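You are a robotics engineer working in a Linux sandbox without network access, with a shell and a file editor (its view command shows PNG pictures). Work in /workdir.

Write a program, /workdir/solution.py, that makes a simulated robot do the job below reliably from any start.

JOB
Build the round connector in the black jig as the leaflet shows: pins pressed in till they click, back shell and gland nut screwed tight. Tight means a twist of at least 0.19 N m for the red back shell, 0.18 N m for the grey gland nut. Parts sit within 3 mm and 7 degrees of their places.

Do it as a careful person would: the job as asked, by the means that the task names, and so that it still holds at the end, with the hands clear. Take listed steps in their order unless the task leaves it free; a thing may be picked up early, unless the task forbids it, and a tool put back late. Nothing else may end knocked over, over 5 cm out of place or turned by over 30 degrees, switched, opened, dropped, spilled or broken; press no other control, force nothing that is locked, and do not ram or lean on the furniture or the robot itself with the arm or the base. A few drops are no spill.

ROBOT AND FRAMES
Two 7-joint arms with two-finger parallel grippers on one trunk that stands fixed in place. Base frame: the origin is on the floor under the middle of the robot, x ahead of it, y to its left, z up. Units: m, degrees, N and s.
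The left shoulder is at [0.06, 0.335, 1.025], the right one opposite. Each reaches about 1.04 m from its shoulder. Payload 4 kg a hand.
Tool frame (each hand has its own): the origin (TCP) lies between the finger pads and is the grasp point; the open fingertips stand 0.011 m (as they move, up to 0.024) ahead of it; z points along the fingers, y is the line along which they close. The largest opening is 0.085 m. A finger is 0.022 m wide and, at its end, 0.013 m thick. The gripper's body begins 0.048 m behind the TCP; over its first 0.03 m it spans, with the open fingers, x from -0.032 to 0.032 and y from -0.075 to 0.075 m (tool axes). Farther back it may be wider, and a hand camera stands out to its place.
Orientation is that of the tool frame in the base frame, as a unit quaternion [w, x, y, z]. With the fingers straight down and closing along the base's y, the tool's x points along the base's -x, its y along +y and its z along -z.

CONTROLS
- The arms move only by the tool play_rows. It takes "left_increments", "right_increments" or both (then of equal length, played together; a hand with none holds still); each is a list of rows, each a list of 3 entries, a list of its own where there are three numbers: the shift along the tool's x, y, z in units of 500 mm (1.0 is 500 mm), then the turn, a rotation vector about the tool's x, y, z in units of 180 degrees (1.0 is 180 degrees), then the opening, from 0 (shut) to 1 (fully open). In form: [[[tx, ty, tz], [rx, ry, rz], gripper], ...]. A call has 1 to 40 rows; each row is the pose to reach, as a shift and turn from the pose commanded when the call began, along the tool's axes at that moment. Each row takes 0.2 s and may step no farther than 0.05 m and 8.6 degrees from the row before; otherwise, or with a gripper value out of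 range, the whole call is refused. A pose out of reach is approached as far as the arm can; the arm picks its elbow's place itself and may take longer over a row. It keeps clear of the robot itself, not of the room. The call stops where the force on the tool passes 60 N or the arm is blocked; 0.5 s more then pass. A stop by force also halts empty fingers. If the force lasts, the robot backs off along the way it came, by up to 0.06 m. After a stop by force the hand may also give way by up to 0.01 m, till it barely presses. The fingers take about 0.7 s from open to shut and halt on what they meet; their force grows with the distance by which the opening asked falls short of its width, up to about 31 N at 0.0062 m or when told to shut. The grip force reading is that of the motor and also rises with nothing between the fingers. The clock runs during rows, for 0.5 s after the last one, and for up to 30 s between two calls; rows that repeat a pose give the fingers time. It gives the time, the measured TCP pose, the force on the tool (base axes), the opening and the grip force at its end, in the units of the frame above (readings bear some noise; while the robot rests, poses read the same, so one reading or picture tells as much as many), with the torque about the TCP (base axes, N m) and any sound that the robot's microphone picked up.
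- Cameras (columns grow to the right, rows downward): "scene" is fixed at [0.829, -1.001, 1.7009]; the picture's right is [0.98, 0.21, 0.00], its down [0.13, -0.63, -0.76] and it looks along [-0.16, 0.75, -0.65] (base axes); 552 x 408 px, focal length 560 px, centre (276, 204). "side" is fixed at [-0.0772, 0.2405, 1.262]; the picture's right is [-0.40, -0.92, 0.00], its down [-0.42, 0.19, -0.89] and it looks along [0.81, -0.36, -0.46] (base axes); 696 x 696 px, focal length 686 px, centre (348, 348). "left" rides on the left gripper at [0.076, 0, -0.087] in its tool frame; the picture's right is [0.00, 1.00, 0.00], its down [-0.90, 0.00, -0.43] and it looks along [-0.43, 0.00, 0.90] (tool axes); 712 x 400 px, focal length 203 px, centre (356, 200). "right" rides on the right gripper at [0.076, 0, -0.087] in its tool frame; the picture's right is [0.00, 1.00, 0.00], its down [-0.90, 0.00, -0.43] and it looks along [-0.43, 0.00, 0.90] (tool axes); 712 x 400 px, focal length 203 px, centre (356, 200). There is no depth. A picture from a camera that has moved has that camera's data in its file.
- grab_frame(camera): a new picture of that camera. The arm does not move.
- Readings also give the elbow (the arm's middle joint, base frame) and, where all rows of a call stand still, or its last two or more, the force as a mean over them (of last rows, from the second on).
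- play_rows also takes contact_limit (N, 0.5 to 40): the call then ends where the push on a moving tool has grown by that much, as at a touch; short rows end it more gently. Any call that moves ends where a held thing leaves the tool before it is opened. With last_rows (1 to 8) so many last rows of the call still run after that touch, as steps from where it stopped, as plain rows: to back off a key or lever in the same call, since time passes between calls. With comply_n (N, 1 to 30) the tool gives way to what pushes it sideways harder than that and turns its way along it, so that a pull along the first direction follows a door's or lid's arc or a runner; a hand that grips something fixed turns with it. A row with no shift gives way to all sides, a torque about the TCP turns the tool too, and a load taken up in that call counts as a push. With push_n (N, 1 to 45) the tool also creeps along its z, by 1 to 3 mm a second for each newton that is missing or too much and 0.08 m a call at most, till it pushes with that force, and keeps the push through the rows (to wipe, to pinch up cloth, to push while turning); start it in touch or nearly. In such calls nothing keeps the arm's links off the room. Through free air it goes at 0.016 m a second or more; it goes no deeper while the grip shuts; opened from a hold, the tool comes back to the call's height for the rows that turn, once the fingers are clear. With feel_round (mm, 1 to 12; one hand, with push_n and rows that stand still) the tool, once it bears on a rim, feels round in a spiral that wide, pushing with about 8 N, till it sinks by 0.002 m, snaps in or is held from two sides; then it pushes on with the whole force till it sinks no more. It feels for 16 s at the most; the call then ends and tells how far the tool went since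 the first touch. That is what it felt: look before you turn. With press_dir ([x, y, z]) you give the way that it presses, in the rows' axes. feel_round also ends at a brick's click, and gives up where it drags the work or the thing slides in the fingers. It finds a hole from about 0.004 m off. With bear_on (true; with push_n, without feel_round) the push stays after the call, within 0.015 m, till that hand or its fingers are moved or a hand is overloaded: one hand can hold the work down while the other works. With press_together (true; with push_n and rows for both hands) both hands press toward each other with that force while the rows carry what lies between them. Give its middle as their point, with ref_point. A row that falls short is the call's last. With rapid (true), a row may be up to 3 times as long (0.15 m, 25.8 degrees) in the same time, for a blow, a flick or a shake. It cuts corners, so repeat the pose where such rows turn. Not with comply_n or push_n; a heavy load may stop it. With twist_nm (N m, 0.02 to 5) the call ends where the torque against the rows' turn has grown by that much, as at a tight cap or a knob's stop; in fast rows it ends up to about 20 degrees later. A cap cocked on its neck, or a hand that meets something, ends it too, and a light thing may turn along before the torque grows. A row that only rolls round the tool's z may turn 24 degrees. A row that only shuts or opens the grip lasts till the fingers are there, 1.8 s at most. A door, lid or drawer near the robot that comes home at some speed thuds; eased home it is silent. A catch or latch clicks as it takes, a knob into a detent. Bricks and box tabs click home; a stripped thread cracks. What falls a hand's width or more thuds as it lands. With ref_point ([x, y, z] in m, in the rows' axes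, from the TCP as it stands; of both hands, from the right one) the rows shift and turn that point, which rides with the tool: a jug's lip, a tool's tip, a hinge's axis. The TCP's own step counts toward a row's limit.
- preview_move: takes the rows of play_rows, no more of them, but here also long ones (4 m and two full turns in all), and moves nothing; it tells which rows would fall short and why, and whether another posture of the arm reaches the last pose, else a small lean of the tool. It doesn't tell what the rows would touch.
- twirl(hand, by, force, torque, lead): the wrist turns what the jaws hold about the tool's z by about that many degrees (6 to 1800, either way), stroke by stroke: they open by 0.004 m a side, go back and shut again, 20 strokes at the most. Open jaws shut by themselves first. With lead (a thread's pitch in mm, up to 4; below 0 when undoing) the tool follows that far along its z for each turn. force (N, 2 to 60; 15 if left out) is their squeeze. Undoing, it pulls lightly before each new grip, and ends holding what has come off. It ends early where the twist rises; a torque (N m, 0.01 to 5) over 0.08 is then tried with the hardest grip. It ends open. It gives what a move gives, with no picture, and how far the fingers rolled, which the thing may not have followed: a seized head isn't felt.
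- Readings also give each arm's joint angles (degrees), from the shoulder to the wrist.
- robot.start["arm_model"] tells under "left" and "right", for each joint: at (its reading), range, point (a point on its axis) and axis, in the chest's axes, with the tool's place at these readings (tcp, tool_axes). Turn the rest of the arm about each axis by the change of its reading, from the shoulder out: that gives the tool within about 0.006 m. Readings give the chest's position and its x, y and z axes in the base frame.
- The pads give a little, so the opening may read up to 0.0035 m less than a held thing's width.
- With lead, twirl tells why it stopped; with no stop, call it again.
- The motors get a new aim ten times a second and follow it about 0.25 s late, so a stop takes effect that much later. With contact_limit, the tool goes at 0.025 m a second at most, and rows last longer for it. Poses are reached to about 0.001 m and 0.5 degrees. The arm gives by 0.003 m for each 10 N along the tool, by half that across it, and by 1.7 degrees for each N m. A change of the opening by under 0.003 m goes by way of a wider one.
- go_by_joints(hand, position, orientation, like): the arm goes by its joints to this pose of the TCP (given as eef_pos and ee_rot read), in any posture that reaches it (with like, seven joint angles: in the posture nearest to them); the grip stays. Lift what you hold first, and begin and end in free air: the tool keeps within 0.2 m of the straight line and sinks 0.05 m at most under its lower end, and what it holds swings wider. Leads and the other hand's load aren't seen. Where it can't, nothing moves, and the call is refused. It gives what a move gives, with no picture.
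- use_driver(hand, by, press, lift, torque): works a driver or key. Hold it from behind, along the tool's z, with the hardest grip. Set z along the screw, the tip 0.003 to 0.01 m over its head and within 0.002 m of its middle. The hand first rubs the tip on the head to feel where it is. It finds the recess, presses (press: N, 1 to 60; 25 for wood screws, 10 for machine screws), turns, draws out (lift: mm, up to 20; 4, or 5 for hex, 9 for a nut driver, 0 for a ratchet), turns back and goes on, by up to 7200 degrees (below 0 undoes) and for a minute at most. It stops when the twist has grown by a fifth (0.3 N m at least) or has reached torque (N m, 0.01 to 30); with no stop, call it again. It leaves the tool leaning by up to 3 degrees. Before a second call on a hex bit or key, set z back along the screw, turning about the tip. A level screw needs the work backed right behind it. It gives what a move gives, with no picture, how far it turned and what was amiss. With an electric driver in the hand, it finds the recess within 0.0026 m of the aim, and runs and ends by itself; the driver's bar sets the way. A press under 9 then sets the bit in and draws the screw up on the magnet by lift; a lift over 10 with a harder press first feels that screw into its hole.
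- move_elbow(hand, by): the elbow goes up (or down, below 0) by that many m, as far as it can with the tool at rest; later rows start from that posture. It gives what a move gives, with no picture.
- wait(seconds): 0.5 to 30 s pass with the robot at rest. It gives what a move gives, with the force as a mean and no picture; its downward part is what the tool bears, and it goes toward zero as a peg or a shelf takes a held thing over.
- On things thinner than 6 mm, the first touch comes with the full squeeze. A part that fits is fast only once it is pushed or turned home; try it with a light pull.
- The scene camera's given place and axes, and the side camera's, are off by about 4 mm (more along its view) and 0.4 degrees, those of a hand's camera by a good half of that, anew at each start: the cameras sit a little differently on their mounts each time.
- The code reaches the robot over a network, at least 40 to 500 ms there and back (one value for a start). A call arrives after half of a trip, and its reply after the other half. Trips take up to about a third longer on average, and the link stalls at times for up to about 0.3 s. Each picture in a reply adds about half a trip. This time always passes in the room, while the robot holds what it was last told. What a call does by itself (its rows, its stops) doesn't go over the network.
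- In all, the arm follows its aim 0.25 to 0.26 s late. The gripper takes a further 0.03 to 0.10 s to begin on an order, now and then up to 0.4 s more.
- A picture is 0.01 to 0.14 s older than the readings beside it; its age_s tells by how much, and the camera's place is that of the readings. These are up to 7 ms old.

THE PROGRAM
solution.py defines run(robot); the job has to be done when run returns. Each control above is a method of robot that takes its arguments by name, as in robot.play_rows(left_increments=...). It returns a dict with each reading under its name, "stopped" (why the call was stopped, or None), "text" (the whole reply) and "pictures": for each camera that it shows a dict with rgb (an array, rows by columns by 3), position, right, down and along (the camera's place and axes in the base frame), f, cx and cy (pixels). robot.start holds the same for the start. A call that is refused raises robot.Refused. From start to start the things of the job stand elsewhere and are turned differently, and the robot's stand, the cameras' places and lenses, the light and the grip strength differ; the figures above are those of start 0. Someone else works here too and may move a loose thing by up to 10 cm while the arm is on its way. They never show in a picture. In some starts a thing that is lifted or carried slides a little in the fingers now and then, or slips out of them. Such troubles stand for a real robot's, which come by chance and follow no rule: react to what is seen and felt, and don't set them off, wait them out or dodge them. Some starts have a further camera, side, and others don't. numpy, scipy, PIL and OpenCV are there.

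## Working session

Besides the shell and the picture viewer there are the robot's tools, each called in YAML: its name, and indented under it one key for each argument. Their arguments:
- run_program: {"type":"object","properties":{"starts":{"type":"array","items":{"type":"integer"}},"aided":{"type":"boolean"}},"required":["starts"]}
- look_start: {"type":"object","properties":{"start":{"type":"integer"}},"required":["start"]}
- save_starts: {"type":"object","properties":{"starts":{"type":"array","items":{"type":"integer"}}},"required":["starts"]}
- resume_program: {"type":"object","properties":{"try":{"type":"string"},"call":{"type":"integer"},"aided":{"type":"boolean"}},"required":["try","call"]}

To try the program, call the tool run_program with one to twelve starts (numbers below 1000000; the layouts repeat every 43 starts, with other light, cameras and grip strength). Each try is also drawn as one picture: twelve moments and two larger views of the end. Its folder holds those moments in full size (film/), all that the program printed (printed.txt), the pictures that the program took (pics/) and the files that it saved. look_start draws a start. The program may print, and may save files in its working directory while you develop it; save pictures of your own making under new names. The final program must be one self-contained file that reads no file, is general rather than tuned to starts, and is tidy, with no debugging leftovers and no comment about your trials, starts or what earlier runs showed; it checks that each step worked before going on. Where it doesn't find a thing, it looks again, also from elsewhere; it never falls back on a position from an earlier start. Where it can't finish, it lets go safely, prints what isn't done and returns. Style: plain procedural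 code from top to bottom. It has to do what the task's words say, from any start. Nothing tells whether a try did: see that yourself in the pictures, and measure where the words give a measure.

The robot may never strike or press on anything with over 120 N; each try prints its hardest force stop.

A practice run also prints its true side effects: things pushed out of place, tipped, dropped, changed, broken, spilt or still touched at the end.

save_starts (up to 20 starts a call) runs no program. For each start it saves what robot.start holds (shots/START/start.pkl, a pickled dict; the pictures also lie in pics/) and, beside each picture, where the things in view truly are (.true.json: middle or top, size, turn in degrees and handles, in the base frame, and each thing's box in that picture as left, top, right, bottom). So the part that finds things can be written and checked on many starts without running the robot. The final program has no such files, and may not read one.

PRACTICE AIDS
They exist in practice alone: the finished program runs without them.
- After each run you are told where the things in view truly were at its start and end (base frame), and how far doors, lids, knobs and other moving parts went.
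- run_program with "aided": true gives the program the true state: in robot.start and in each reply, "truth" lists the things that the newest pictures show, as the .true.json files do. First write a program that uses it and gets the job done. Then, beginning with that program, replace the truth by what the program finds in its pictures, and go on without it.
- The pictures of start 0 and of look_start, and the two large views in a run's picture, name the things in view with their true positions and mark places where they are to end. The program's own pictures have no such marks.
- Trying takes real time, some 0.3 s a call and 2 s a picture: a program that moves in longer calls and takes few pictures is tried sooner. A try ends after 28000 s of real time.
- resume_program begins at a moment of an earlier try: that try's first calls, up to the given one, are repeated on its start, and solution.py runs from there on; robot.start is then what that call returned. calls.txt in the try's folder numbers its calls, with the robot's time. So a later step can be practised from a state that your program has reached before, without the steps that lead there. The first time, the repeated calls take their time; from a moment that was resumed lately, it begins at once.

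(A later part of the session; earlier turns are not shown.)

```bash
cd /workdir && cat src/a_head.py src/b_parts.py src/c_see.py
```

```text
"""Build the round connector in the black jig, in the order of the leaflet.

Every part is found in the pictures, measured closely with a hand camera, picked up,
measured again in the hand, set into its place by feel and checked before the next one.
Units are m, degrees and N. A pose is a 4 x 4 matrix; a part's frame has its origin in the
middle of its foot and z up.
"""
import cv2
import numpy as np
from scipy.ndimage import gaussian_filter, gaussian_filter1d
from scipy.spatial.transform import Rotation

HANDS = ("left", "right")
UP = np.array([0.0, 0.0, 1.0])
S = {}  # what the program knows of the robot and the bench


class Trouble(Exception):
    """A step did not work."""


# ---------------------------------------------------------------- poses

def frame(p=(0, 0, 0), R=None):
    T = np.eye(4)
    T[:3, 3] = p
    if R is not None:
        T[:3, :3] = R
    return T


def turn(axis, angle):
    return Rotation.from_euler(axis, angle, degrees=True).as_matrix()


def upright(p, yaw):
    return frame(p, turn("z", yaw))


def tool_pose(p, yaw, lean=0.0):
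    """Fingers down, turned by yaw; lean swings the camera's side of the hand upward."""
    return frame(p, turn("z", yaw) @ np.diag([-1.0, 1.0, -1.0]) @ turn("y", lean))


def shifted(T, d):
    return frame(T[:3, 3] + np.asarray(d, float), T[:3, :3])


def nudged(T, v):
    """T after a shift v[:3] and a turn v[3:] (radians), both in its own axes."""
    return T @ frame(v[:3], Rotation.from_rotvec(v[3:6]).as_matrix())


def carry(T, X):
    return X @ T[:3, :3].T + T[:3, 3]


def heading(T):
    """Yaw of a part or of the tool, read from its y axis."""
    return np.degrees(np.arctan2(-T[0, 1], T[1, 1]))


def leaning(T):
    """The tool's lean, as tool_pose takes it."""
    return np.degrees(np.arctan2(T[2, 0], -T[2, 2]))


def tilt_of(pose):
    """How far a part is from standing upright."""
    return np.degrees(np.arccos(np.clip(pose[2, 2], -1, 1)))


def wrap(angle, period=360.0):
    return (angle + period / 2) % period - period / 2


def along(angle):
    return np.array([np.cos(np.radians(angle)), np.sin(np.radians(angle)), 0.0])


def bearing(d):
    return np.degrees(np.arctan2(d[1], d[0]))


def apart(A, B):
    """Level distance between two poses."""
    return float(np.linalg.norm(A[:2, 3] - B[:2, 3]))


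# ---------------------------------------------------------------- the hand

CAMERA_AXES = np.array([[0.0, -0.9027, -0.4303], [1.0, 0.0, 0.0], [0.0, -0.4303, 0.9027]])
CAMERA = frame((0.0757, 0.0, -0.087), Rotation.from_matrix(CAMERA_AXES).as_matrix())
FULL_OPENING = 0.085


def fingertip(width):
    """How far the fingertips stand ahead of the TCP at this opening."""
    return np.sqrt(0.0575 ** 2 - (width / 2 - 0.0055) ** 2) - 0.0331


def box_corners(xs, ys, zs):
    return np.array([(x, y, z) for x in xs for y in ys for z in zs])


# ---------------------------------------------------------------- the parts

# Colour steps, seen going from outside an edge to inside it; ANY takes a step of any kind.
LIGHT, RED, WARM, GREEN, ANY = np.array([(.3, .5, .2), (1, 0, 0), (.7, 0, -.7), (-.7, .7, 0), (0, 0, 0)])
HOLES = [0.0145 * along(90 + 72 * k) for k in range(5)]  # the first takes the earth pin
FLANGE = [(.0298, -.0298), (.0298, .0298), (-.0298, .0298), (-.0298, -.018), (-.018, -.0298)]


def edge(points, tangents, step):
    return np.column_stack([points, tangents, np.tile(step, (len(points), 1))])


def arc(r, z, step, centre=(0, 0), start=0, end=360, n=32):
    angles = start + (np.arange(n) + 0.5) / n * (end - start)
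    points = [(centre[0], centre[1], z) + r * along(a) for a in angles]
    return edge(points, [along(a + 90) for a in angles], step)


def line(p, q, step, n=14):
    p, d = np.array(p, float), np.subtract(q, p)
    return edge(p + np.outer((np.arange(n) + 0.5) / n, d), np.tile(d / np.linalg.norm(d), (n, 1)), step)


def polygon(corners, z, step, gap, spacing=0.004):
    """The sides of a level polygon, leaving a gap at each corner."""
    corners = np.array([(x, y, z) for x, y in corners])
    sides = []
    for p, q in zip(corners, np.roll(corners, -1, axis=0)):
        length = np.linalg.norm(q - p)
        trim = (q - p) * gap / length
        sides.append(line(p + trim, q - trim, step, max(6, int(length / spacing))))
    return np.vstack(sides)


def belt(r, z, slope, step, phase):
    """Points round a thing at this height, with the normals of its surface."""
    outward = np.array([along(a) for a in phase + np.arange(0, 360, 6)])
    return edge(r * outward + z * UP, np.cos(slope) * outward + np.sin(slope) * UP, step)


def wall(r, bottom, top, step, n=10):
    return [belt(r, z, 0, step, 0) for z in np.linspace(bottom + 0.002, top - 0.002, n)]


def dome(r, z, across, up, step):
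    """A rounded edge that runs from radius r at height z that far in and up."""
    return [belt(r - across * (1 - np.cos(a)), z + up * np.sin(a), np.arctan2(across * np.sin(a), up * np.cos(a)), step, 3 * k)
            for k, a in enumerate(np.linspace(0.1, 1.2, 9))]


# The sharp edges that a hand camera sees on each kind of thing.
EDGES = {
    "jig": [polygon([(.046, -.046), (.046, .046), (-.046, .046), (-.046, -.046)], .030, -LIGHT, .007),
            arc(.0045, .031, WARM, (-.035, -.035))],
    "shell": [polygon(FLANGE, .026, ANY, .002), arc(.002, .026, WARM, (-.0214, -.0214), n=20),
              arc(.023, .0378, -LIGHT, start=-55, end=235, n=20), arc(.025, .0378, ANY, n=20)]
             + [arc(.002, .026, -LIGHT, (x * .0242, y * .0242), n=16) for x, y in ((1, 1), (1, -1), (-1, 1))],
    "insert": [arc(.0226, .026, RED, start=-55, end=235), line((-.01, -.019, .026), (.01, -.019, .026), RED, 8),
               arc(.00715, .026, GREEN, HOLES[0], n=20), arc(.00415, .0255, -RED, HOLES[0], n=14)]
              + [arc(.0033, .0255, -RED, hole, n=14) for hole in HOLES[1:]],
    "earth": [arc(.0052, .0655, ANY, n=24), arc(.0022, .066, ANY, n=12), arc(.0054, .046, GREEN, n=20),
              arc(.0037, .003, ANY, n=16)],
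    "brass": [arc(.0044, .063, WARM, n=24), arc(.0023, .063, -RED, n=12), arc(.0047, .043, ANY, n=20),
              arc(.003, .0025, ANY, n=16)],
    "spacer": [arc(.0225, .012, LIGHT)] + [arc(.0062, .012, -LIGHT, hole, n=16) for hole in HOLES],
    "back": [arc(.0296, .050, WARM), arc(.0114, .0753, -RED), arc(.015, .0753, RED)],
    "seal": [arc(.0109, .022, ANY), arc(.0062, .022, -LIGHT, n=20), arc(.0109, .0008, -LIGHT)],
    "ring": [arc(.0149, .0115, WARM), arc(.0112, .0115, -WARM), arc(.0149, 0, WARM)],
    "nut": [arc(.0081, .0262, ANY, n=64), arc(.0204, 0, ANY)],
}
EDGES = {kind: np.vstack(edges) for kind, edges in EDGES.items()}

# The round sides, whose outline depends on where the camera is.
SIDES = {
    "earth": wall(.0037, .002, .046, ANY, 6) + wall(.0054, .046, .066, GREEN),
    "brass": wall(.003, .002, .043, ANY, 6) + wall(.0047, .043, .063, WARM),
    "back": wall(.0292, 0, .050, WARM),
    "seal": wall(.011, 0, .022, -LIGHT),
    "nut": wall(.0204, 0, .017, ANY, 3) + dome(.0204, .017, .0095, .0113, ANY),
}
SIDES = {kind: np.vstack(sides) for kind, sides in SIDES.items()}

# What a fallen part may show besides: the edges of its underside, and more of its sides.
UNDERSIDES = {
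    "shell": [polygon(FLANGE, .020, ANY, .002), arc(.025, 0, LIGHT), arc(.022, 0, -LIGHT)],
    "insert": [arc(.0226, 0, RED, start=-55, end=235), line((-.01, -.019, 0), (.01, -.019, 0), RED, 8),
               arc(.004, .0005, -RED, HOLES[0], n=14)] + [arc(.0033, .0005, -RED, hole, n=14) for hole in HOLES[1:]],
    "spacer": [arc(.0225, 0, LIGHT)] + [arc(.0062, 0, -LIGHT, hole, n=16) for hole in HOLES],
    "back": [arc(.0292, 0, WARM), arc(.026, 0, -RED)],
    "seal": [arc(.0062, 0, -LIGHT, n=20)],
    "ring": [arc(.0112, 0, -WARM)],
    "nut": [arc(.016, 0, -LIGHT)],
}
FLANKS = {
    "shell": wall(.025, 0, .020, ANY, 5) + wall(.025, .026, .038, ANY, 3),
    "insert": wall(.0225, 0, .026, RED),
    "spacer": wall(.0225, 0, .012, WARM, 5),
    "back": wall(.015, .064, .076, WARM, 4),
    "ring": wall(.0149, 0, .0115, WARM, 5),
    "nut": wall(.0204, 0, .017, ANY, 6),
}

# Each kind as a stack of cylinders: radius, bottom and top.
BODIES = {
    "jig": [(.046, 0, .030)],
    "shell": [(.025, 0, .0378), (.030, .020, .026)],
    "insert": [(.019, 0, .0255)],
    "earth": [(.0037, 0, .046), (.0052, .046, .0655)],
    "brass": [(.003, 0, .043), (.0046, .043, .063)],
    "slab": [(.2, 0, .049)],  # the rack, as it hides its pins
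    "spacer": [(.0225, 0, .012)],
    "back": [(.029, 0, .050), (.015, .050, .0753)],
    "seal": [(.0108, 0, .022)],
    "ring": [(.0149, 0, .0115)],
    "nut": [(.0205, 0, .018), (.014, .018, .026)],
}

for kind in set(EDGES) - {"jig"}:
    EDGES["fallen " + kind] = np.vstack([EDGES[kind]] + UNDERSIDES.get(kind, []))
    SIDES["fallen " + kind] = np.vstack([SIDES.get(kind, np.empty((0, 9)))] + FLANKS.get(kind, []))
    BODIES["fallen " + kind] = BODIES[kind]

# The turn after which a thing looks the same again; round things are left out.
PERIOD = {"jig": 360, "shell": 360, "insert": 360, "spacer": 72}


def kind_of(name):
    return name.split()[0]


def height_of(kind):
    return max(top for _, _, top in BODIES[kind])


def heights(kind, pose):
    """The heights of the lowest and the highest point of a part."""
    ends = [pose[2, 3] + z * pose[2, 2] + side * r * np.hypot(pose[2, 0], pose[2, 1])
            for r, bottom, top in BODIES[kind] for z in (bottom, top) for side in (1, -1)]
    return min(ends), max(ends)
# ---------------------------------------------------------------- pictures

def make_view(camera, picture, reading):
    """A picture with its camera's pose; for a hand camera also the tool's pose and opening."""
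    axes = np.array([picture["right"], picture["down"], picture["along"]], float).T
    pose = frame(picture["position"], Rotation.from_matrix(axes).as_matrix())
    view = {"camera": camera, "rgb": np.asarray(picture["rgb"], np.float32)[..., :3], "pose": pose,
            "f": picture["f"], "centre": np.array([picture["cx"], picture["cy"]]) - 0.5}
    view["clear"] = np.ones(view["rgb"].shape[:2], np.float32)
    if camera in HANDS:
        seen = (pose @ np.linalg.inv(CAMERA))[:3, 3] - np.array(reading[camera + "_eef_pos"])
        S["offsets"][camera].append(seen)
        view["pose"] = shifted(pose, -np.median(S["offsets"][camera], axis=0))
        view["tool"] = view["pose"] @ np.linalg.inv(CAMERA)
        mask_hand(view, reading[camera + "_width"])
    return view


def camera_pose(view, mount=None):
    if view["camera"] not in HANDS:
        return view["pose"]
    return nudged(view["pose"], S["mount"][view["camera"]] if mount is None else mount)


def project(view, X, mount=None):
    """Pixels of base points; those behind the camera land far outside."""
    T = camera_pose(view, mount)
    q = (X - T[:3, 3]) @ T[:3, :3]
    return q[..., :2] / np.maximum(q[..., 2:], 1e-4) * view["f"] + view["centre"]


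def sample(image, uv):
    uv = np.clip(uv, -9, 2000).astype(np.float32)
    flat = uv.reshape(-1, 1, 2) if uv.ndim != 3 else uv
    out = cv2.remap(image, flat[..., 0], flat[..., 1], cv2.INTER_LINEAR)
    return out.reshape(uv.shape[:-1] + image.shape[2:])


def mask_hand(view, width):
    """Blank the pixels that show the hand itself."""
    tip, y = fingertip(width), width / 2
    for side in (1, -1):
        for box in (((-0.012, 0.012), (y, y + 0.017), (tip - 0.040, tip + 0.001)),
                    ((-0.020, 0.020), (y, y + 0.036), (tip - 0.058, tip - 0.034)),
                    ((-0.022, 0.022), (0.0, 0.080), (-0.080, -0.046)),
                    ((-0.018, 0.018), (y + 0.02, 0.080), (-0.080, tip - 0.036))):
            corners = box_corners(*box) * (1, side, 1)
            uv = np.round(project(view, carry(view["tool"], corners))).astype(np.int32)
            cv2.fillConvexPoly(view["clear"], cv2.convexHull(uv), 0.0)


# ---------------------------------------------------------------- finding things by colour

def ramp(x, low, high):
    return np.clip((x - low) / (high - low), 0, 1)


def colour_maps(view):
    """How well each pixel fits each colour, judged against the blue of the bench."""
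    if "maps" not in view:
        log = np.log(view["rgb"] + 4)
        blue = (log[..., 2] - log[..., 0] > 0.3) & (log[..., 2] - log[..., 1] > 0.08) & (log[..., 2] > 4.3)
        if blue.mean() < 0.005:
            view["clear"] = view["clear"] * 0
            blue[:] = True
        log = log - np.median(log[blue], axis=0)
        g, a, b = log[..., 1], log[..., 0] - log[..., 1], log[..., 2] - log[..., 1]
        view["maps"] = {
            "bench": ramp(a - b, 0.2, 0.1) * ramp(g, -0.9, -0.6),
            "black": ramp(g, -0.5, -0.8) * ramp(np.abs(a - 0.15), 0.45, 0.3) * ramp(b, -0.6, -0.4),
            "orange": ramp(a, 0.5, 0.7) * ramp(b, -0.35, -0.5),
            "red": ramp(a, 0.5, 0.75) * ramp(b, -0.45, -0.3),
            "yellow": ramp(b, -0.35, -0.6) * ramp(a, 0.05, 0.2) * ramp(a, 0.7, 0.55),
            "green": ramp(a, -0.1, -0.35) * ramp(b, -0.3, -0.5),
            "white": ramp(g, 0.1, 0.25) * ramp(a - b, 0.26, 0.36) * ramp(a - b, 0.75, 0.6),
            "paper": ramp(g, -0.2, 0.05) * ramp(a - b, 0.3, 0.4) * ramp(a - b, 0.75, 0.6),
            "grey": ramp(a - b, 0.12, 0.22) * ramp(a - b, 0.6, 0.45) * ramp(g, -0.8, -0.55),
            "dark": ramp(g, -0.15, -0.5),
        }
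    return view["maps"]


def floor_plan(centre, half, cell):
    xs = np.arange(centre[0] - half[0], centre[0] + half[0], cell)
    ys = np.arange(centre[1] - half[1], centre[1] + half[1], cell)
    x, y = np.meshgrid(xs, ys)
    return {"points": np.dstack([x, y, 0 * x]), "cell": cell, "layers": {}}


def layer(plan, views, colour, z, best=False):
    """A colour's map over the level plane at z: the views' mean, or the most that any shows."""
    key = (colour, z, best)
    if key not in plan["layers"]:
        X = plan["points"] + z * UP
        total, weights, most = 0.0, 0.0, 0.0
        for view in views:
            maps = colour_maps(view)
            uv = project(view, X)
            ray = camera_pose(view)[:3, 3] - X
            clear = sample(view["clear"], uv)
            weight = clear * np.minimum(view["f"] * np.maximum(ray[..., 2], 0) / (ray ** 2).sum(-1), 700)
            value = sample(maps[colour], uv)
            total, weights, most = total + weight * value, weights + weight, np.maximum(most, clear * value)
        plan["layers"][key] = (most if best else total / (weights + 10)).astype(np.float32)
    return plan["layers"][key]


def band(r0, r1):
    r, a = np.meshgrid(np.linspace(r0, r1, 8), np.radians(np.arange(0, 360, 5)))
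    return np.column_stack([(r * np.cos(a)).ravel(), (r * np.sin(a)).ravel()])


def strip(xs, ys):
    return np.array([(x, y) for x in xs for y in ys])


# Each entry: colour, height, whether one view is enough, where on the thing, weight.
LOOKS = {
    "jig": [("black", 0.028, False, band(0.010, 0.042), 0.8), ("bench", 0.028, True, band(0.070, 0.076), 0.2)],
    "back": [("red", 0.040, False, band(0.005, 0.027), 0.8), ("bench", 0.040, True, band(0.035, 0.040), 0.2)],
    "insert": [("orange", 0.022, False, band(0.003, 0.020), 0.8), ("bench", 0.022, True, band(0.027, 0.032), 0.2)],
    "spacer": [("white", 0.012, False, band(0.0, 0.007), 0.5), ("white", 0.012, False, band(0.008, 0.021), 0.4),
               ("bench", 0.012, True, band(0.027, 0.032), 0.6), ("white", 0.012, False, band(0.027, 0.034), -0.5),
               ("bench", 0.010, False, band(0.0, 0.020), -0.3)],
    "ring": [("yellow", 0.009, False, band(0.011, 0.015), 1.0), ("bench", 0.010, True, band(0.020, 0.025), 0.3),
             ("yellow", 0.009, False, band(0.020, 0.026), -0.5)],
    "shell": [("grey", 0.026, False, band(0.024, 0.030), 0.7), ("dark", 0.026, False, band(0.0, 0.016), 0.4),
              ("bench", 0.026, True, band(0.045, 0.049), 0.3), ("grey", 0.026, False, band(0.044, 0.052), -0.4),
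              ("bench", 0.026, False, band(0.022, 0.029), -0.4)],
    "nut": [("grey", 0.022, False, band(0.010, 0.018), 0.5), ("dark", 0.026, False, band(0.0, 0.005), 0.3),
            ("bench", 0.022, True, band(0.025, 0.030), 0.4), ("grey", 0.022, False, band(0.026, 0.032), -0.4),
            ("bench", 0.018, False, band(0.0, 0.017), -0.4)],
    "seal": [("black", 0.014, False, band(0.0, 0.009), 0.7), ("bench", 0.014, True, band(0.016, 0.021), 0.4),
             ("black", 0.014, False, band(0.020, 0.028), -0.7)],
    "earth": [("green", 0.062, False, band(0.0, 0.005), 1.0), ("green", 0.062, False, band(0.011, 0.018), -1.0)],
    "brass": [("yellow", 0.062, False, band(0.0, 0.005), 1.0), ("yellow", 0.062, False, band(0.011, 0.018), -1.0)],
    "rack": [("bench", 0.040, False, strip(np.linspace(-0.08, 0.08, 40), (-0.015, 0, 0.015)), -0.5),
             ("yellow", 0.060, False, strip((-0.068, -0.034, 0.034, 0.068), (-0.002, 0, 0.002)), 1.0)],
    "leaflet": [("paper", 0.010, False, strip(np.linspace(-0.2, 0.2, 50), (-0.089,)), 0.3),
                ("paper", 0.090, False, strip(np.linspace(-0.2, 0.2, 50), (-0.043,)), 0.2),
                ("paper", 0.170, False, strip(np.linspace(-0.2, 0.2, 50), (0.003,)), 0.2),
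                ("bench", 0.0, True, strip(np.linspace(-0.2, 0.2, 50), (-0.105, -0.112)), 0.3),
                ("bench", 0.010, True, strip(np.linspace(-0.2, 0.2, 50), (-0.089,)), -0.3),
                ("bench", 0.010, True, strip((-0.225, -0.217, 0.217, 0.225), (-0.089,)), 0.15),
                ("bench", 0.010, True, strip((-0.203, -0.195, 0.195, 0.203), (-0.089,)), -0.15)],
}


def score_map(plan, views, kind, yaw=0.0):
    score = 0.0
    for colour, height, best, where, weight in LOOKS[kind]:
        cells = np.round(where @ turn("z", yaw)[:2, :2].T / plan["cell"]).astype(int)
        n = np.abs(cells).max()
        kernel = np.zeros((2 * n + 1, 2 * n + 1), np.float32)
        np.add.at(kernel, (cells[:, 1] + n, cells[:, 0] + n), weight / len(cells))
        image = layer(plan, views, colour, S["bench"] + height, best)
        score = score + cv2.filter2D(image, -1, kernel, borderType=cv2.BORDER_CONSTANT)
    return score


def best_spot(plan, views, kind, allowed, yaws=(0.0,)):
    """The pose on the bench that looks most like this kind of thing, and its score."""
    best = (None, -np.inf)
    for yaw in yaws:
        score = np.where(allowed, score_map(plan, views, kind, yaw), -9)
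        cell = np.unravel_index(score.argmax(), score.shape)
        if score[cell] > best[1]:
            best = (upright(plan["points"][cell] + S["bench"] * UP, yaw), float(score[cell]))
    return best


def bench_height(views):
    """The level at which the views agree best on where the blue top is."""
    plan = floor_plan((0.65, -0.1), (0.55, 0.7), 0.006)
    heights, errors = np.arange(0.60, 0.90, 0.005), []
    for z in heights:
        uvs = [project(view, plan["points"] + z * UP) for view in views]
        blue = np.array([sample(colour_maps(v)["bench"], uv) for v, uv in zip(views, uvs)])
        clear = np.array([sample(v["clear"], uv) for v, uv in zip(views, uvs)])
        mean = (blue * clear).sum(0) / (clear.sum(0) + 1e-6)
        errors.append((clear * (blue - mean) ** 2).sum() / (clear * blue).sum())
    return float(heights[np.argmin(errors)])


def bench_outline(views):
    """Corners of the blue top."""
    plan = floor_plan((0.65, -0.1), (0.7, 0.9), 0.005)
    blue = (layer(plan, views, "bench", S["bench"]) > 0.45).astype(np.uint8)
    count, labels, stats, _ = cv2.connectedComponentsWithStats(cv2.morphologyEx(blue, cv2.MORPH_OPEN, np.ones((5, 5))))
    if count < 2:
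        raise Trouble("the bench is not in sight")
    top = plan["points"][labels == 1 + stats[1:, cv2.CC_STAT_AREA].argmax()][:, :2]
    (x, y), size, yaw = cv2.minAreaRect(top.astype(np.float32))
    return upright((x, y, S["bench"]), yaw), np.array(size) / 2


def inside_bench(X):
    """How far these points lie inside the bench's edge."""
    pose, half = S["outline"]
    return (half - np.abs(carry(np.linalg.inv(pose), X)[..., :2])).min(-1)
```

```bash
cd /workdir && cat src/d_fit.py src/e_move.py
```

```text
# ---------------------------------------------------------------- measuring things by their edges

def hidden_by(kind, pose, eye, X):
    """Which of these base points that thing hides from the eye."""
    inverse = np.linalg.inv(pose)
    p, e = carry(inverse, X), carry(inverse, eye)
    d = e - p
    rise = np.where(np.abs(d[:, 2]) < 1e-6, 1e-6, d[:, 2])
    nearest = -(p[:, :2] * d[:, :2]).sum(1) / ((d[:, :2] ** 2).sum(1) + 1e-12)
    hidden = np.zeros(len(X), bool)
    for r, bottom, top in BODIES[kind]:
        first, last = np.clip(np.sort([(bottom + 2e-4 - p[:, 2]) / rise, (top - 2e-4 - p[:, 2]) / rise], axis=0), 0, 1)
        closest = p + np.clip(nearest, first, last)[:, None] * d
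        hidden |= (last > first) & (np.hypot(closest[:, 0], closest[:, 1]) < r - 1e-4)
    return hidden


def contour(surface, eye):
    """Edge points where the line of sight grazes a round surface."""
    ray = eye - surface[:, :3]
    ray /= np.linalg.norm(ray, axis=1, keepdims=True)
    grazed = np.abs((ray * surface[:, 3:6]).sum(1)) < 0.04
    return np.column_stack([surface[:, :3], np.cross(ray, surface[:, 3:6]), surface[:, 6:]])[grazed]


def outline(kind, pose, view, covers=()):
    """The edges of a thing at this pose that the view shows, in the thing's frame."""
    eye = camera_pose(view)[:3, 3]
    rows, seen_from = EDGES[kind].copy(), carry(np.linalg.inv(pose), eye)
    rows[rows[:, 2] > seen_from[2], 3:6] *= -1
    if kind in SIDES:
        rows = np.vstack([rows, contour(SIDES[kind], seen_from)])
    X = carry(pose, rows[:, :3])
    shown = ~hidden_by(kind, pose, eye, X)
    for other, where in covers:
        shown &= ~hidden_by(other, where, eye, X)
    uv = project(view, X)
    for offset in ((2, 2), (2, -2), (-2, 2), (-2, -2)):
        shown &= sample(view["clear"], uv + offset) > 0.99
    spacing = 2.5 if kind.startswith("fallen") else 0.01
    return rows[shown][np.unique(np.round(uv[shown] / spacing) @ (1e6, 1), return_index=True)[1]]


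def normals(view, pose, rows):
    """Pixels of edge points, and the directions in which the edges' insides lie."""
    uv = project(view, carry(pose, rows[:, :3]))
    t = project(view, carry(pose, rows[:, :3] + 1e-4 * rows[:, 3:6])) - uv
    return uv, t[:, ::-1] * (1, -1) / (np.linalg.norm(t, axis=1, keepdims=True) + 1e-12)


def step_strength(slope, rows):
    """How well colour slopes (..., points, 3) fit the steps that these edge points expect."""
    steps = rows[:, 6:9]
    return np.where(steps.any(1), (slope * steps).sum(-1), 0.6 * np.linalg.norm(slope, axis=-1))


def trace(view, pose, rows, reach):
    """Seek each edge across its line: where it is found, its direction, its weight and its offset."""
    uv, n = normals(view, pose, rows)
    s = np.arange(-reach - 2, reach + 2.01, 0.25)
    sideways = n[:, ::-1] * (0.8, -0.8)
    profile = sum(sample(view["rgb"], uv + k * sideways + s[:, None, None] * n) for k in (-1, 0, 1)) / 3
    g = step_strength(4 * gaussian_filter1d(profile, 2.4, axis=0, order=1), rows)
    peak = (g[1:-1] > g[2:]) & (g[1:-1] >= g[:-2]) & (np.abs(s[1:-1, None]) <= reach)
    score = np.where(peak, g[1:-1] * np.exp(-0.5 * (s[1:-1, None] / reach) ** 2), 0)
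    k, i = score.argmax(0) + 1, np.arange(len(rows))
    before, top, after = g[k - 1, i], g[k, i], g[k + 1, i]
    found = score.max(0) > 2
    offset = found * (s[k] + 0.125 * (before - after) / np.minimum(before - 2 * top + after, -1e-6))
    return uv + n * offset[:, None], n, found * np.minimum(1, top / 8), offset


def match(kind, pose, views, covers=()):
    """The share of a thing's edges that lie where this pose puts them."""
    good, count = 0.0, 0
    for view in views:
        rows = outline(kind, pose, view, covers)
        if len(rows):
            _, _, weight, offset = trace(view, pose, rows, 2.0)
            good += (weight * np.exp(-0.5 * (offset / 0.7) ** 2)).sum()
        count += max(len(rows), 0.3 * len(EDGES[kind]))
    return good / count


def ring_share(pose, views):
    """The share of the green ring on the insert's top that the best view shows where this pose puts it."""
    shares = [0.0]
    for view in views:
        if carry(np.linalg.inv(pose), camera_pose(view)[:3, 3])[2] > 0.04:
            ring, face = (np.log(sample(view["rgb"], project(view, carry(pose, arc(r, .026, ANY, centre)[:, :3]))) + 4)
                          for r, centre in ((.006, HOLES[0]), (.003, (0, 0))))
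            greener = (ring - np.median(face, axis=0)) @ (-1, 1, 0)
            shares.append(np.mean((greener > 0.25) & (ring[:, 1] > ring[:, 2] + 0.1)))
    return max(shares)


def top_up(name, pose, views):
    """False for an insert that shows no green ring: by its edges alone it looks the same upside down."""
    return name != "insert" or ring_share(pose, views) > 0.3


def fit(kind, guess, views, spread, pivot=None, covers=(), start=None, mount=False, reaches=(4, 3, 2, 1.5, 1.5)):
    """The pose near guess whose edges fit the views best, and how well they fit.

    spread tells how far it may shift (m) and turn (degrees) in the axes of pivot.
    With mount, the place of the views' camera on its hand is fitted too.
    """
    pivot = guess if pivot is None else pivot
    inside = np.linalg.inv(pivot) @ guess
    hand = views[0]["camera"]
    scale = np.r_[spread[:3], np.radians(spread[3:]), [0.003] * 3, np.radians([0.4] * 3)]
    count = 12 if mount else 6
    v = np.zeros(12)
    if start is not None:
        offset = np.linalg.inv(pivot) @ start @ np.linalg.inv(inside)
        v[:6] = np.r_[offset[:3, 3], Rotation.from_matrix(offset[:3, :3]).as_rotvec()] / scale[:6]

    def place(v):
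        return nudged(pivot, v[:6] * scale[:6]) @ inside

    def misses(v, seen):
        pose, seat = place(v), v[6:] * scale[6:] if mount else None
        return np.concatenate([((project(view, carry(pose, X), seat) - uv) * n).sum(1) for view, X, uv, n, _ in seen])

    for reach in reaches:
        shown = [(view, outline(kind, place(v), view, covers)) for view in views]
        seen = [(view, rows[:, :3]) + trace(view, place(v), rows, reach)[:3] for view, rows in shown if len(rows)]
        if not seen:
            return guess, 0.0
        weight = np.concatenate([entry[4] for entry in seen])
        for repeat in range(4):
            miss = misses(v, seen)
            J = np.column_stack([(misses(v + 0.01 * e, seen) - miss) / 0.01 for e in np.eye(12)[:count]])
            w = weight / (1 + (miss / max(0.4, reach / (2 + repeat))) ** 2)
            v[:count] -= np.linalg.solve(J.T @ (J * w[:, None]) + np.eye(count), J.T @ (w * miss) + v[:count])
        if mount:
            S["mount"][hand] = v[6:] * scale[6:]
    return place(v), match(kind, place(v), views, covers)


def slopes(view, blur):
    """The picture's slopes along its rows and its columns."""
    if ("slopes", blur) not in view:
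        soft = cv2.GaussianBlur(view["rgb"], (0, 0), blur)
        view["slopes", blur] = [cv2.Sobel(soft, -1, 1 - k, k) * blur / 8 for k in (0, 1)]
    return view["slopes", blur]


def scan(kind, poses, shifts, views, covers=(), blur=1.0):
    """For each pose the shift at which the pictures' slopes fit its edges best, best first."""
    found = []
    for pose in poses:
        score = np.zeros(len(shifts))
        for view in views:
            rows = outline(kind, pose, view, covers)
            if len(rows):
                n = normals(view, pose, rows)[1]
                uv = project(view, carry(pose, rows[:, :3]) + shifts[:, None])
                slope = sum(sample(image, uv) * n[:, k, None] for k, image in enumerate(slopes(view, blur)))
                score += np.tanh(step_strength(slope, rows) / 10).mean(1)
        if score.any():
            found.append((score.max(), shifted(pose, shifts[score.argmax()])))
    return [pose for _, pose in sorted(found, key=lambda entry: -entry[0])]


STANDING = (0.01, 0.01, 1e-5, 0.01, 0.01, 10)
PERCHED = (0.005, 0.005, 0.005, 3, 3, 10)


def measure(kind, guess, views, span=0.006, any_yaw=False, spread=STANDING, covers=()):
    """The pose of an upright thing that stands within span of guess, and how well it fits."""
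    steps = np.arange(-span, span + 1e-6, 0.001)
    yaws = np.arange(0, PERIOD.get(kind, 1), 4) if any_yaw else [0]
    starts = []
    for pose in scan(kind, [guess @ upright((0, 0, 0), yaw) for yaw in yaws], box_corners(steps, steps, [0]),
                     views[-1:], covers):
        if len(starts) < 5 and all(abs(wrap(heading(pose) - heading(other))) > 30 for other in starts):
            starts.append(pose)
    if kind not in PERIOD:
        spread = spread[:5] + (0.01,)
    fits = [fit(kind, pose, views, spread, covers=covers) for pose in starts]
    return max(fits, key=lambda entry: entry[1], default=(guess, 0.0))

# ---------------------------------------------------------------- the robot's controls

def ask(control, **arguments):
    try:
        reply = getattr(S["robot"], control)(**arguments)
    except S["robot"].Refused as refusal:
        raise Trouble("the robot refused: %s" % refusal)
    if "left_eef_pos" in reply:
        S["now"] = reply
    S["heard"] += str(reply.get("heard", ""))
    return reply


def tool(hand):
    w, x, y, z = S["now"][hand + "_ee_rot"]
    return frame(S["now"][hand + "_eef_pos"], Rotation.from_quat([x, y, z, w]).as_matrix())


def snap(camera):
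    return make_view(camera, ask("grab_frame", camera=camera)["pictures"][camera], S["now"])


def offset(A, B):
    """The shift (m) and the turn (degrees) that lead from A to B, in A's axes."""
    D = np.linalg.inv(A) @ B
    return D[:3, 3], Rotation.from_matrix(D[:3, :3]).as_rotvec(degrees=True)


def between(A, B, stride):
    shift, rotation = offset(A, B)
    n = int(max(np.linalg.norm(shift) / stride, np.linalg.norm(rotation) / 8.4)) + 1
    return [nudged(A, np.r_[shift, np.radians(rotation)] * k / n) for k in range(1, n + 1)]


def row(hand, shift, rotation):
    return [(shift / 0.5).tolist(), (rotation / 180).tolist(), S["opening"][hand] / FULL_OPENING]


def glide(hand, poses, stride=0.048, rest=0, **options):
    """Lead the tool straight from pose to pose. Returns why it stopped, or None."""
    while poses:
        here = tool(hand)
        poses = [T for A, B in zip([here] + poses, poses) for T in between(A, B, stride)]
        moves = [offset(here, T) for T in poses]
        n = 1
        while n < min(len(moves), 40 - rest) and np.linalg.norm(moves[n][1] - moves[n - 1][1]) < 8.5:
            n += 1
        poses = poses[n:]
        rows = [row(hand, *move) for move in moves[:n]]
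        rows += rows[-1:] * (0 if poses else rest)
        stopped = ask("play_rows", **{hand + "_increments": rows}, **options)["stopped"]
        if stopped:
            return stopped
    return None


def stay(hand, count, **options):
    return ask("play_rows", **{hand + "_increments": [row(hand, np.zeros(3), np.zeros(3))] * count}, **options)


def set_opening(hand, width):
    """Open or shut the fingers; returns the opening that they reach."""
    S["opening"][hand] = float(np.clip(width, 0, FULL_OPENING))
    return stay(hand, 2)[hand + "_width"]


def settle(hand, T, within=0.0004, point=(0, 0, 0)):
    """Correct the tool's pose until this point of it is where T puts it."""
    for _ in range(4):
        here = tool(hand)
        miss = np.linalg.norm(carry(here, np.array(point)) - carry(T, np.array(point)))
        if miss < within and np.linalg.norm(offset(here, T)[1]) < 1000 * within:
            break
        glide(hand, [T], stride=0.02, rest=1)


# ---------------------------------------------------------------- reach and room

UPPER_ARM, FOREARM, WRIST = 0.421, 0.315, 0.3095  # the last from the middle of the wrist to the TCP
NEAREST, FARTHEST = 0.262, 0.730  # of the wrist from the shoulder
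SIDE = {"left": 1, "right": -1}
BLOCKS = {"jig": [(.046, .046, .031), (.068, .010, .006)], "shell": [(.030, .030, .026)], "rack": [(.085, .022, .050)]}


def shoulder(hand):
    return np.array(S["now"]["chest position"]) + (0.06, 0.335 * SIDE[hand], 0)


def arm_line(hand, T):
    return T[:3, 3] - WRIST * T[:3, 2] - shoulder(hand)


def wrist_roll(hand, T):
    """How far the tool's yaw is from the middle of the wrist's range."""
    return wrap(heading(T) - bearing(arm_line(hand, T)) - 168 * SIDE[hand])


def strain(hand, T):
    """0 for an easy pose, more near the arm's limits, infinite beyond them. The elbow is taken to be up."""
    d = arm_line(hand, T)
    length = np.linalg.norm(d)
    if not NEAREST - 0.001 < length < FARTHEST + 0.001:
        return np.inf
    dip = np.arccos((FOREARM ** 2 + length ** 2 - UPPER_ARM ** 2) / (2 * FOREARM * length)) - np.arcsin(d[2] / length)
    R = (turn("z", bearing(d)) @ turn("y", np.degrees(dip) + 90)).T @ T[:3, :3]
    swing, bend, roll = Rotation.from_matrix(R).as_euler("ZYZ", degrees=True)
    loads = np.array([(length - 0.69) / (FARTHEST - 0.69 + 0.001), (0.33 - length) / (0.33 - NEAREST + 0.001),
                      (abs(wrap(roll + 168 * SIDE[hand])) - 100) / 50, (abs(swing) - 80) / 40, (bend - 100) / 14, (22 - bend) / 12])
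    return np.inf if loads.max() > 1 else float((np.maximum(loads, 0) ** 2).sum())


def within_reach(hand, T):
    """T moved level toward or away from the shoulder as far as the arm needs."""
    d = arm_line(hand, T)
    length = np.clip(np.linalg.norm(d), NEAREST, FARTHEST)
    return shifted(T, along(bearing(d)) * (np.sqrt(max(length ** 2 - d[2] ** 2, 0)) - np.hypot(d[0], d[1])))


def hand_balls(hand, T, width):
    """Balls (x, y, z, radius) that fill the hand and the forearm."""
    tip, y = fingertip(width), width / 2
    balls = [(0, 0, -0.11, 0.042), (0.082, 0, -0.096, 0.021), (0.057, -0.015, -0.151, 0.03), (0.057, 0.04, -0.151, 0.03)]
    balls += [(0, 0, -z, 0.048) for z in (0.16, 0.21, 0.26, WRIST)]
    for s in (1, -1):
        balls += [(x, s * (y + 0.007), tip - z, 0.008) for x in (-0.004, 0.004) for z in (0.007, 0.018, 0.030)]
        balls += [(0, s * (y + 0.017), tip - 0.052, 0.019), (0, s * (0.046 + 0.2 * y), -0.075, 0.021), (0, s * 0.02, -0.068, 0.022)]
    balls = np.array(balls)
    balls[:, :3] = carry(T, balls[:, :3])
    d = arm_line(hand, T)
    forearm = [np.r_[shoulder(hand) + d * (1 - back / np.linalg.norm(d)), 0.05] for back in (0.08, 0.16)]
    return np.vstack([balls, forearm])


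def part_balls(name, pose):
    """Balls that fill a part."""
    balls = []
    for r, bottom, top in BODIES[kind_of(name)]:
        r = 0.04 if name == "shell" and bottom else r
        size = min(r, (top - bottom) / 2, 0.008)
        for z in (bottom + size, top - size):
            balls += [np.r_[(r - size) * along(a) + z * UP, size + 0.001] for a in range(0, 360, 45)]
    balls = np.array(balls)
    balls[:, :3] = carry(pose, balls[:, :3])
    return balls


def gaps(X, skip=()):
    """How far these points are from the nearest thing on the bench."""
    found = [np.ones(X.shape[:-1])]
    for name, pose in S["things"].items():
        if name in skip:
            continue
        x, y, z = np.moveaxis(carry(np.linalg.inv(pose), X), -1, 0)
        if name == "leaflet":
            found += [np.max([np.abs(x) - 0.212, 0.5 * z - 0.866 * (y + 0.098), z - 0.266], axis=0), 0.16 - y]
        outside = [(np.abs(x) - a, np.abs(y) - b, -0.01 - z, z - h) for a, b, h in BLOCKS.get(name, ())]
        outside += [(np.hypot(x, y) - r, bottom - z, z - top) for r, bottom, top in BODIES.get(kind_of(name), ())]
        found += [np.linalg.norm(np.maximum(d, 0), axis=0) + np.minimum(np.max(d, axis=0), 0) for d in outside]
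    return np.min(found, axis=0)


def room(balls, skip=()):
    """The least gap between a set of balls and the things on the bench."""
    return (gaps(balls[..., :3], skip) - balls[..., 3]).min(-1)


def room_at(hand, T, lifts=0.0):
    """The least gap round the hand and what it holds, with the tool at T or that much higher."""
    balls, skip = hand_balls(hand, T, max(S["opening"][hand], S["now"][hand + "_width"])), ()
    if S["held"]:
        balls, skip = np.vstack([balls, part_balls(S["held"]["name"], T @ S["held"]["pose"])]), (S["held"]["name"],)
    balls = balls + np.multiply.outer(lifts, (0, 0, 1, 0))[..., None, :]
    return np.minimum(room(balls, skip), (balls[..., 2] - balls[..., 3]).min(-1) - S["bench"] + 0.005)


def crossing(hand, A, B, bow, rolled):
    """Poses from A, where the wrist has about that roll, to B. It rolls by way of the middle of its range, upright if need be."""
    turned = (wrist_roll(hand, B) - rolled - wrap(wrist_roll(hand, A) - rolled)
              + bearing(arm_line(hand, B)) - bearing(arm_line(hand, A)))
    shift, leans = B[:3, 3] - A[:3, 3], np.array([leaning(A), leaning(B)])
    for knots, turns, dips in (((0, 1), (0, 1), leans), ((0, 0.25, 0.75, 1), (0, 0, 1, 1), (leans[0], 0, 0, leans[1]))):
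        rates = np.hypot(np.diff(turns) * turned, np.diff(dips)) / np.diff(knots)
        n = int(max((np.linalg.norm(shift) + np.linalg.norm(bow)) / pace(), rates.max() / 7.8)) + 1
        way = [within_reach(hand, tool_pose(A[:3, 3] + t * shift + np.sin(np.pi * t) * bow,
                                            heading(A) + turned * np.interp(t, knots, turns), np.interp(t, knots, dips)))
               for t in np.linspace(0, 1, n + 1)]
        if np.abs(leans).max() < 10 or all(strain(hand, T) < np.inf for T in way):
            break
    return way


def pace():
    """The longest step of a row: what is held goes slowly."""
    return 0.02 if S["held"] else 0.044


def raised(hand, way, wanted):
    """A way lifted as far as it takes to keep the wanted gap, and the gap that it does keep."""
    lifts = np.r_[np.arange(0, 0.06, 0.005), np.arange(0.06, 0.25, 0.015)]
    free = np.array([np.minimum.accumulate(room_at(hand, T, lifts)[::-1])[::-1] for T in way])
    needed = lifts[(free >= np.minimum(wanted, free[:, -1:])).argmax(1)]
    run = np.r_[0, np.cumsum([apart(A, B) + 0.003 for A, B in zip(way, way[1:])])]
    needed = (needed - 1.2 * np.maximum(0, np.abs(run[:, None] - run) - 1.1 * np.diff(run).max())).max(1)
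    return [within_reach(hand, shifted(T, lift * UP)) for T, lift in zip(way, needed)], min(wanted, free[:, -1].min())


def drawback(way):
    """What speaks against a way: its length and height, and how near the bench's edge a held part would end if it fell."""
    X, held = np.array([T[:3, 3] for T in way]), S["held"]
    if not held:
        return X[:, 2].mean() + 0.2 * np.linalg.norm(np.diff(X[:, :2], axis=0), axis=1).sum()
    fall = np.array([[max(heights(kind_of(held["name"]), T @ held["pose"])[0] - S["bench"] - 0.01, 0)] for T in way])
    outward = (X - S["things"]["jig"][:3, 3]) * (1, 1, 0)
    end = X + 1.5 * fall * outward / (np.linalg.norm(outward, axis=1, keepdims=True) + 0.01)
    return 0.01 * (np.exp(-np.maximum(inside_bench(end), 0) / (fall[:, 0] + 0.012)) + 2 * fall[:, 0] + 0.015).sum()


def route(hand, goal):
    """A way to goal that keeps clear of everything known.

    So that a fall does little, a held part stays low and may come at the jig from a side where the bench is wide.
    """
    here, held, jig = tool(hand), S["held"], S["things"].get("jig", goal)
    far = apart(here, goal) > 0.03 or np.linalg.norm(offset(here, goal)[1]) > 20
    wanted = (0.011 if held else 0.016) if far else min(0.01, room_at(hand, here), room_at(hand, goal)) - 0.001
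    level = (min if held else max)(here[2, 3], goal[2, 3])
    A, B = (shifted(T, min(level - T[2, 3], 0.1) * UP) for T in (here, goal))
    gates, ways = [], []
    if held and held["name"] in LOOSE and apart(goal, jig) < 0.05 < apart(here, goal):
        gates = [shifted(B, 0.12 * along(side)) for side in range(0, 360, 30)]
    for gate in [B] + [gate for gate in gates if strain(hand, gate) < 1]:
        across = along(bearing(gate[:3, 3] - A[:3, 3]) + 90)
        for bow in (0, 0.07, -0.07, 0.035, -0.035)[:1 if apart(A, gate) < 0.08 else 5 if gate is B else 3]:
            way = crossing(hand, A, gate, bow * across, -SIDE[hand] * S["now"][hand + "_joint angles"][6])
            if gate is not B:
                way += crossing(hand, gate, B, np.zeros(3), wrist_roll(hand, gate))[1:]
            ways.append(raised(hand, way, wanted))
    way, gap = min(ways, key=lambda entry: drawback(entry[0]) - 20 * entry[1])
    if gap < min(wanted, 0):
        raise Trouble("there is no free way for the hand")
    return way + [within_reach(hand, shifted(goal, z * UP)) for z in np.arange(way[-1][2, 3] - goal[2, 3], 0, -pace())] + [goal]


def reachable(hand, goal, *further):
    """Whether there is a free way to goal, and the arm can follow it and then go on through the further poses."""
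    try:
        way = route(hand, goal)
    except Trouble:
        return False
    for T in further:
        way += crossing(hand, way[-1], T, np.zeros(3), wrist_roll(hand, way[-1]))[1:]
    rows, last = [], np.zeros(3)
    for T in way[::-(len(way) // 40 + 1)][::-1]:
        shift, rotation = offset(tool(hand), T)
        long_way = rotation * (1 - 360 / max(np.linalg.norm(rotation), 1e-6))
        last = min(rotation, long_way, key=lambda option: np.linalg.norm(option - last))
        rows.append(row(hand, shift, last))
    return "fall short" not in ask("preview_move", **{hand + "_increments": rows})["text"]


def unwind(hand):
    """Bring the arm back to its usual posture, high over the bench."""
    glide(hand, [shifted(tool(hand), max(0, S["bench"] + 0.28 - tool(hand)[2, 3]) * UP)], stride=pace())
    direction = np.clip(bearing(tool(hand)[:3, 3] - shoulder(hand)), -45, 45)
    for distance in (0.5, 0.42, 0.56, 0.34):
        T = tool_pose(shoulder(hand) + distance * along(direction) + 0.05 * UP, direction + 180)
        x, y, z, w = Rotation.from_matrix(T[:3, :3]).as_quat()
        try:
            ask("go_by_joints", hand=hand, position=T[:3, 3].tolist(), orientation=[w, x, y, z],
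                like=[-direction, 20, 0, 85, 0, 75, 0])
            return
        except Trouble:
            continue


def travel(hand, goal, rest=2, within=0.006):
    """Go to goal through free air."""
    for attempt in range(3):
        if attempt == 2 or abs(S["now"][hand + "_joint angles"][4]) > 100 and S["now"][hand + "_joint angles"][5] < 0:
            unwind(hand)
        stopped = glide(hand, route(hand, goal), stride=pace() + 0.004, rest=rest)
        if stopped:
            raise Trouble("the arm was stopped on its way: " + stopped)
        if close_to(tool(hand), goal, within, 500 * within):
            return
    raise Trouble("the arm does not reach")


def close_to(A, B, distance, angle):
    shift, rotation = offset(A, B)
    return np.linalg.norm(shift) < distance and np.linalg.norm(rotation) < angle


def park(hand):
    """Take the hand up and aside."""
    at = shoulder(hand) + 0.33 * along(50 * SIDE[hand]) + 0.03 * UP
    if np.linalg.norm(tool(hand)[:3, 3] - at) > 0.03:
        roll = np.clip(wrist_roll(hand, tool(hand)), -120, 120)
        travel(hand, tool_pose(at, (50 + 168) * SIDE[hand] + roll), rest=0, within=0.05)


def other(hand):
    return HANDS[hand == "left"]


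def use(hand):
    """Make way for this hand."""
    if S["busy"] != hand:
        park(other(hand))
        S["busy"] = hand
```

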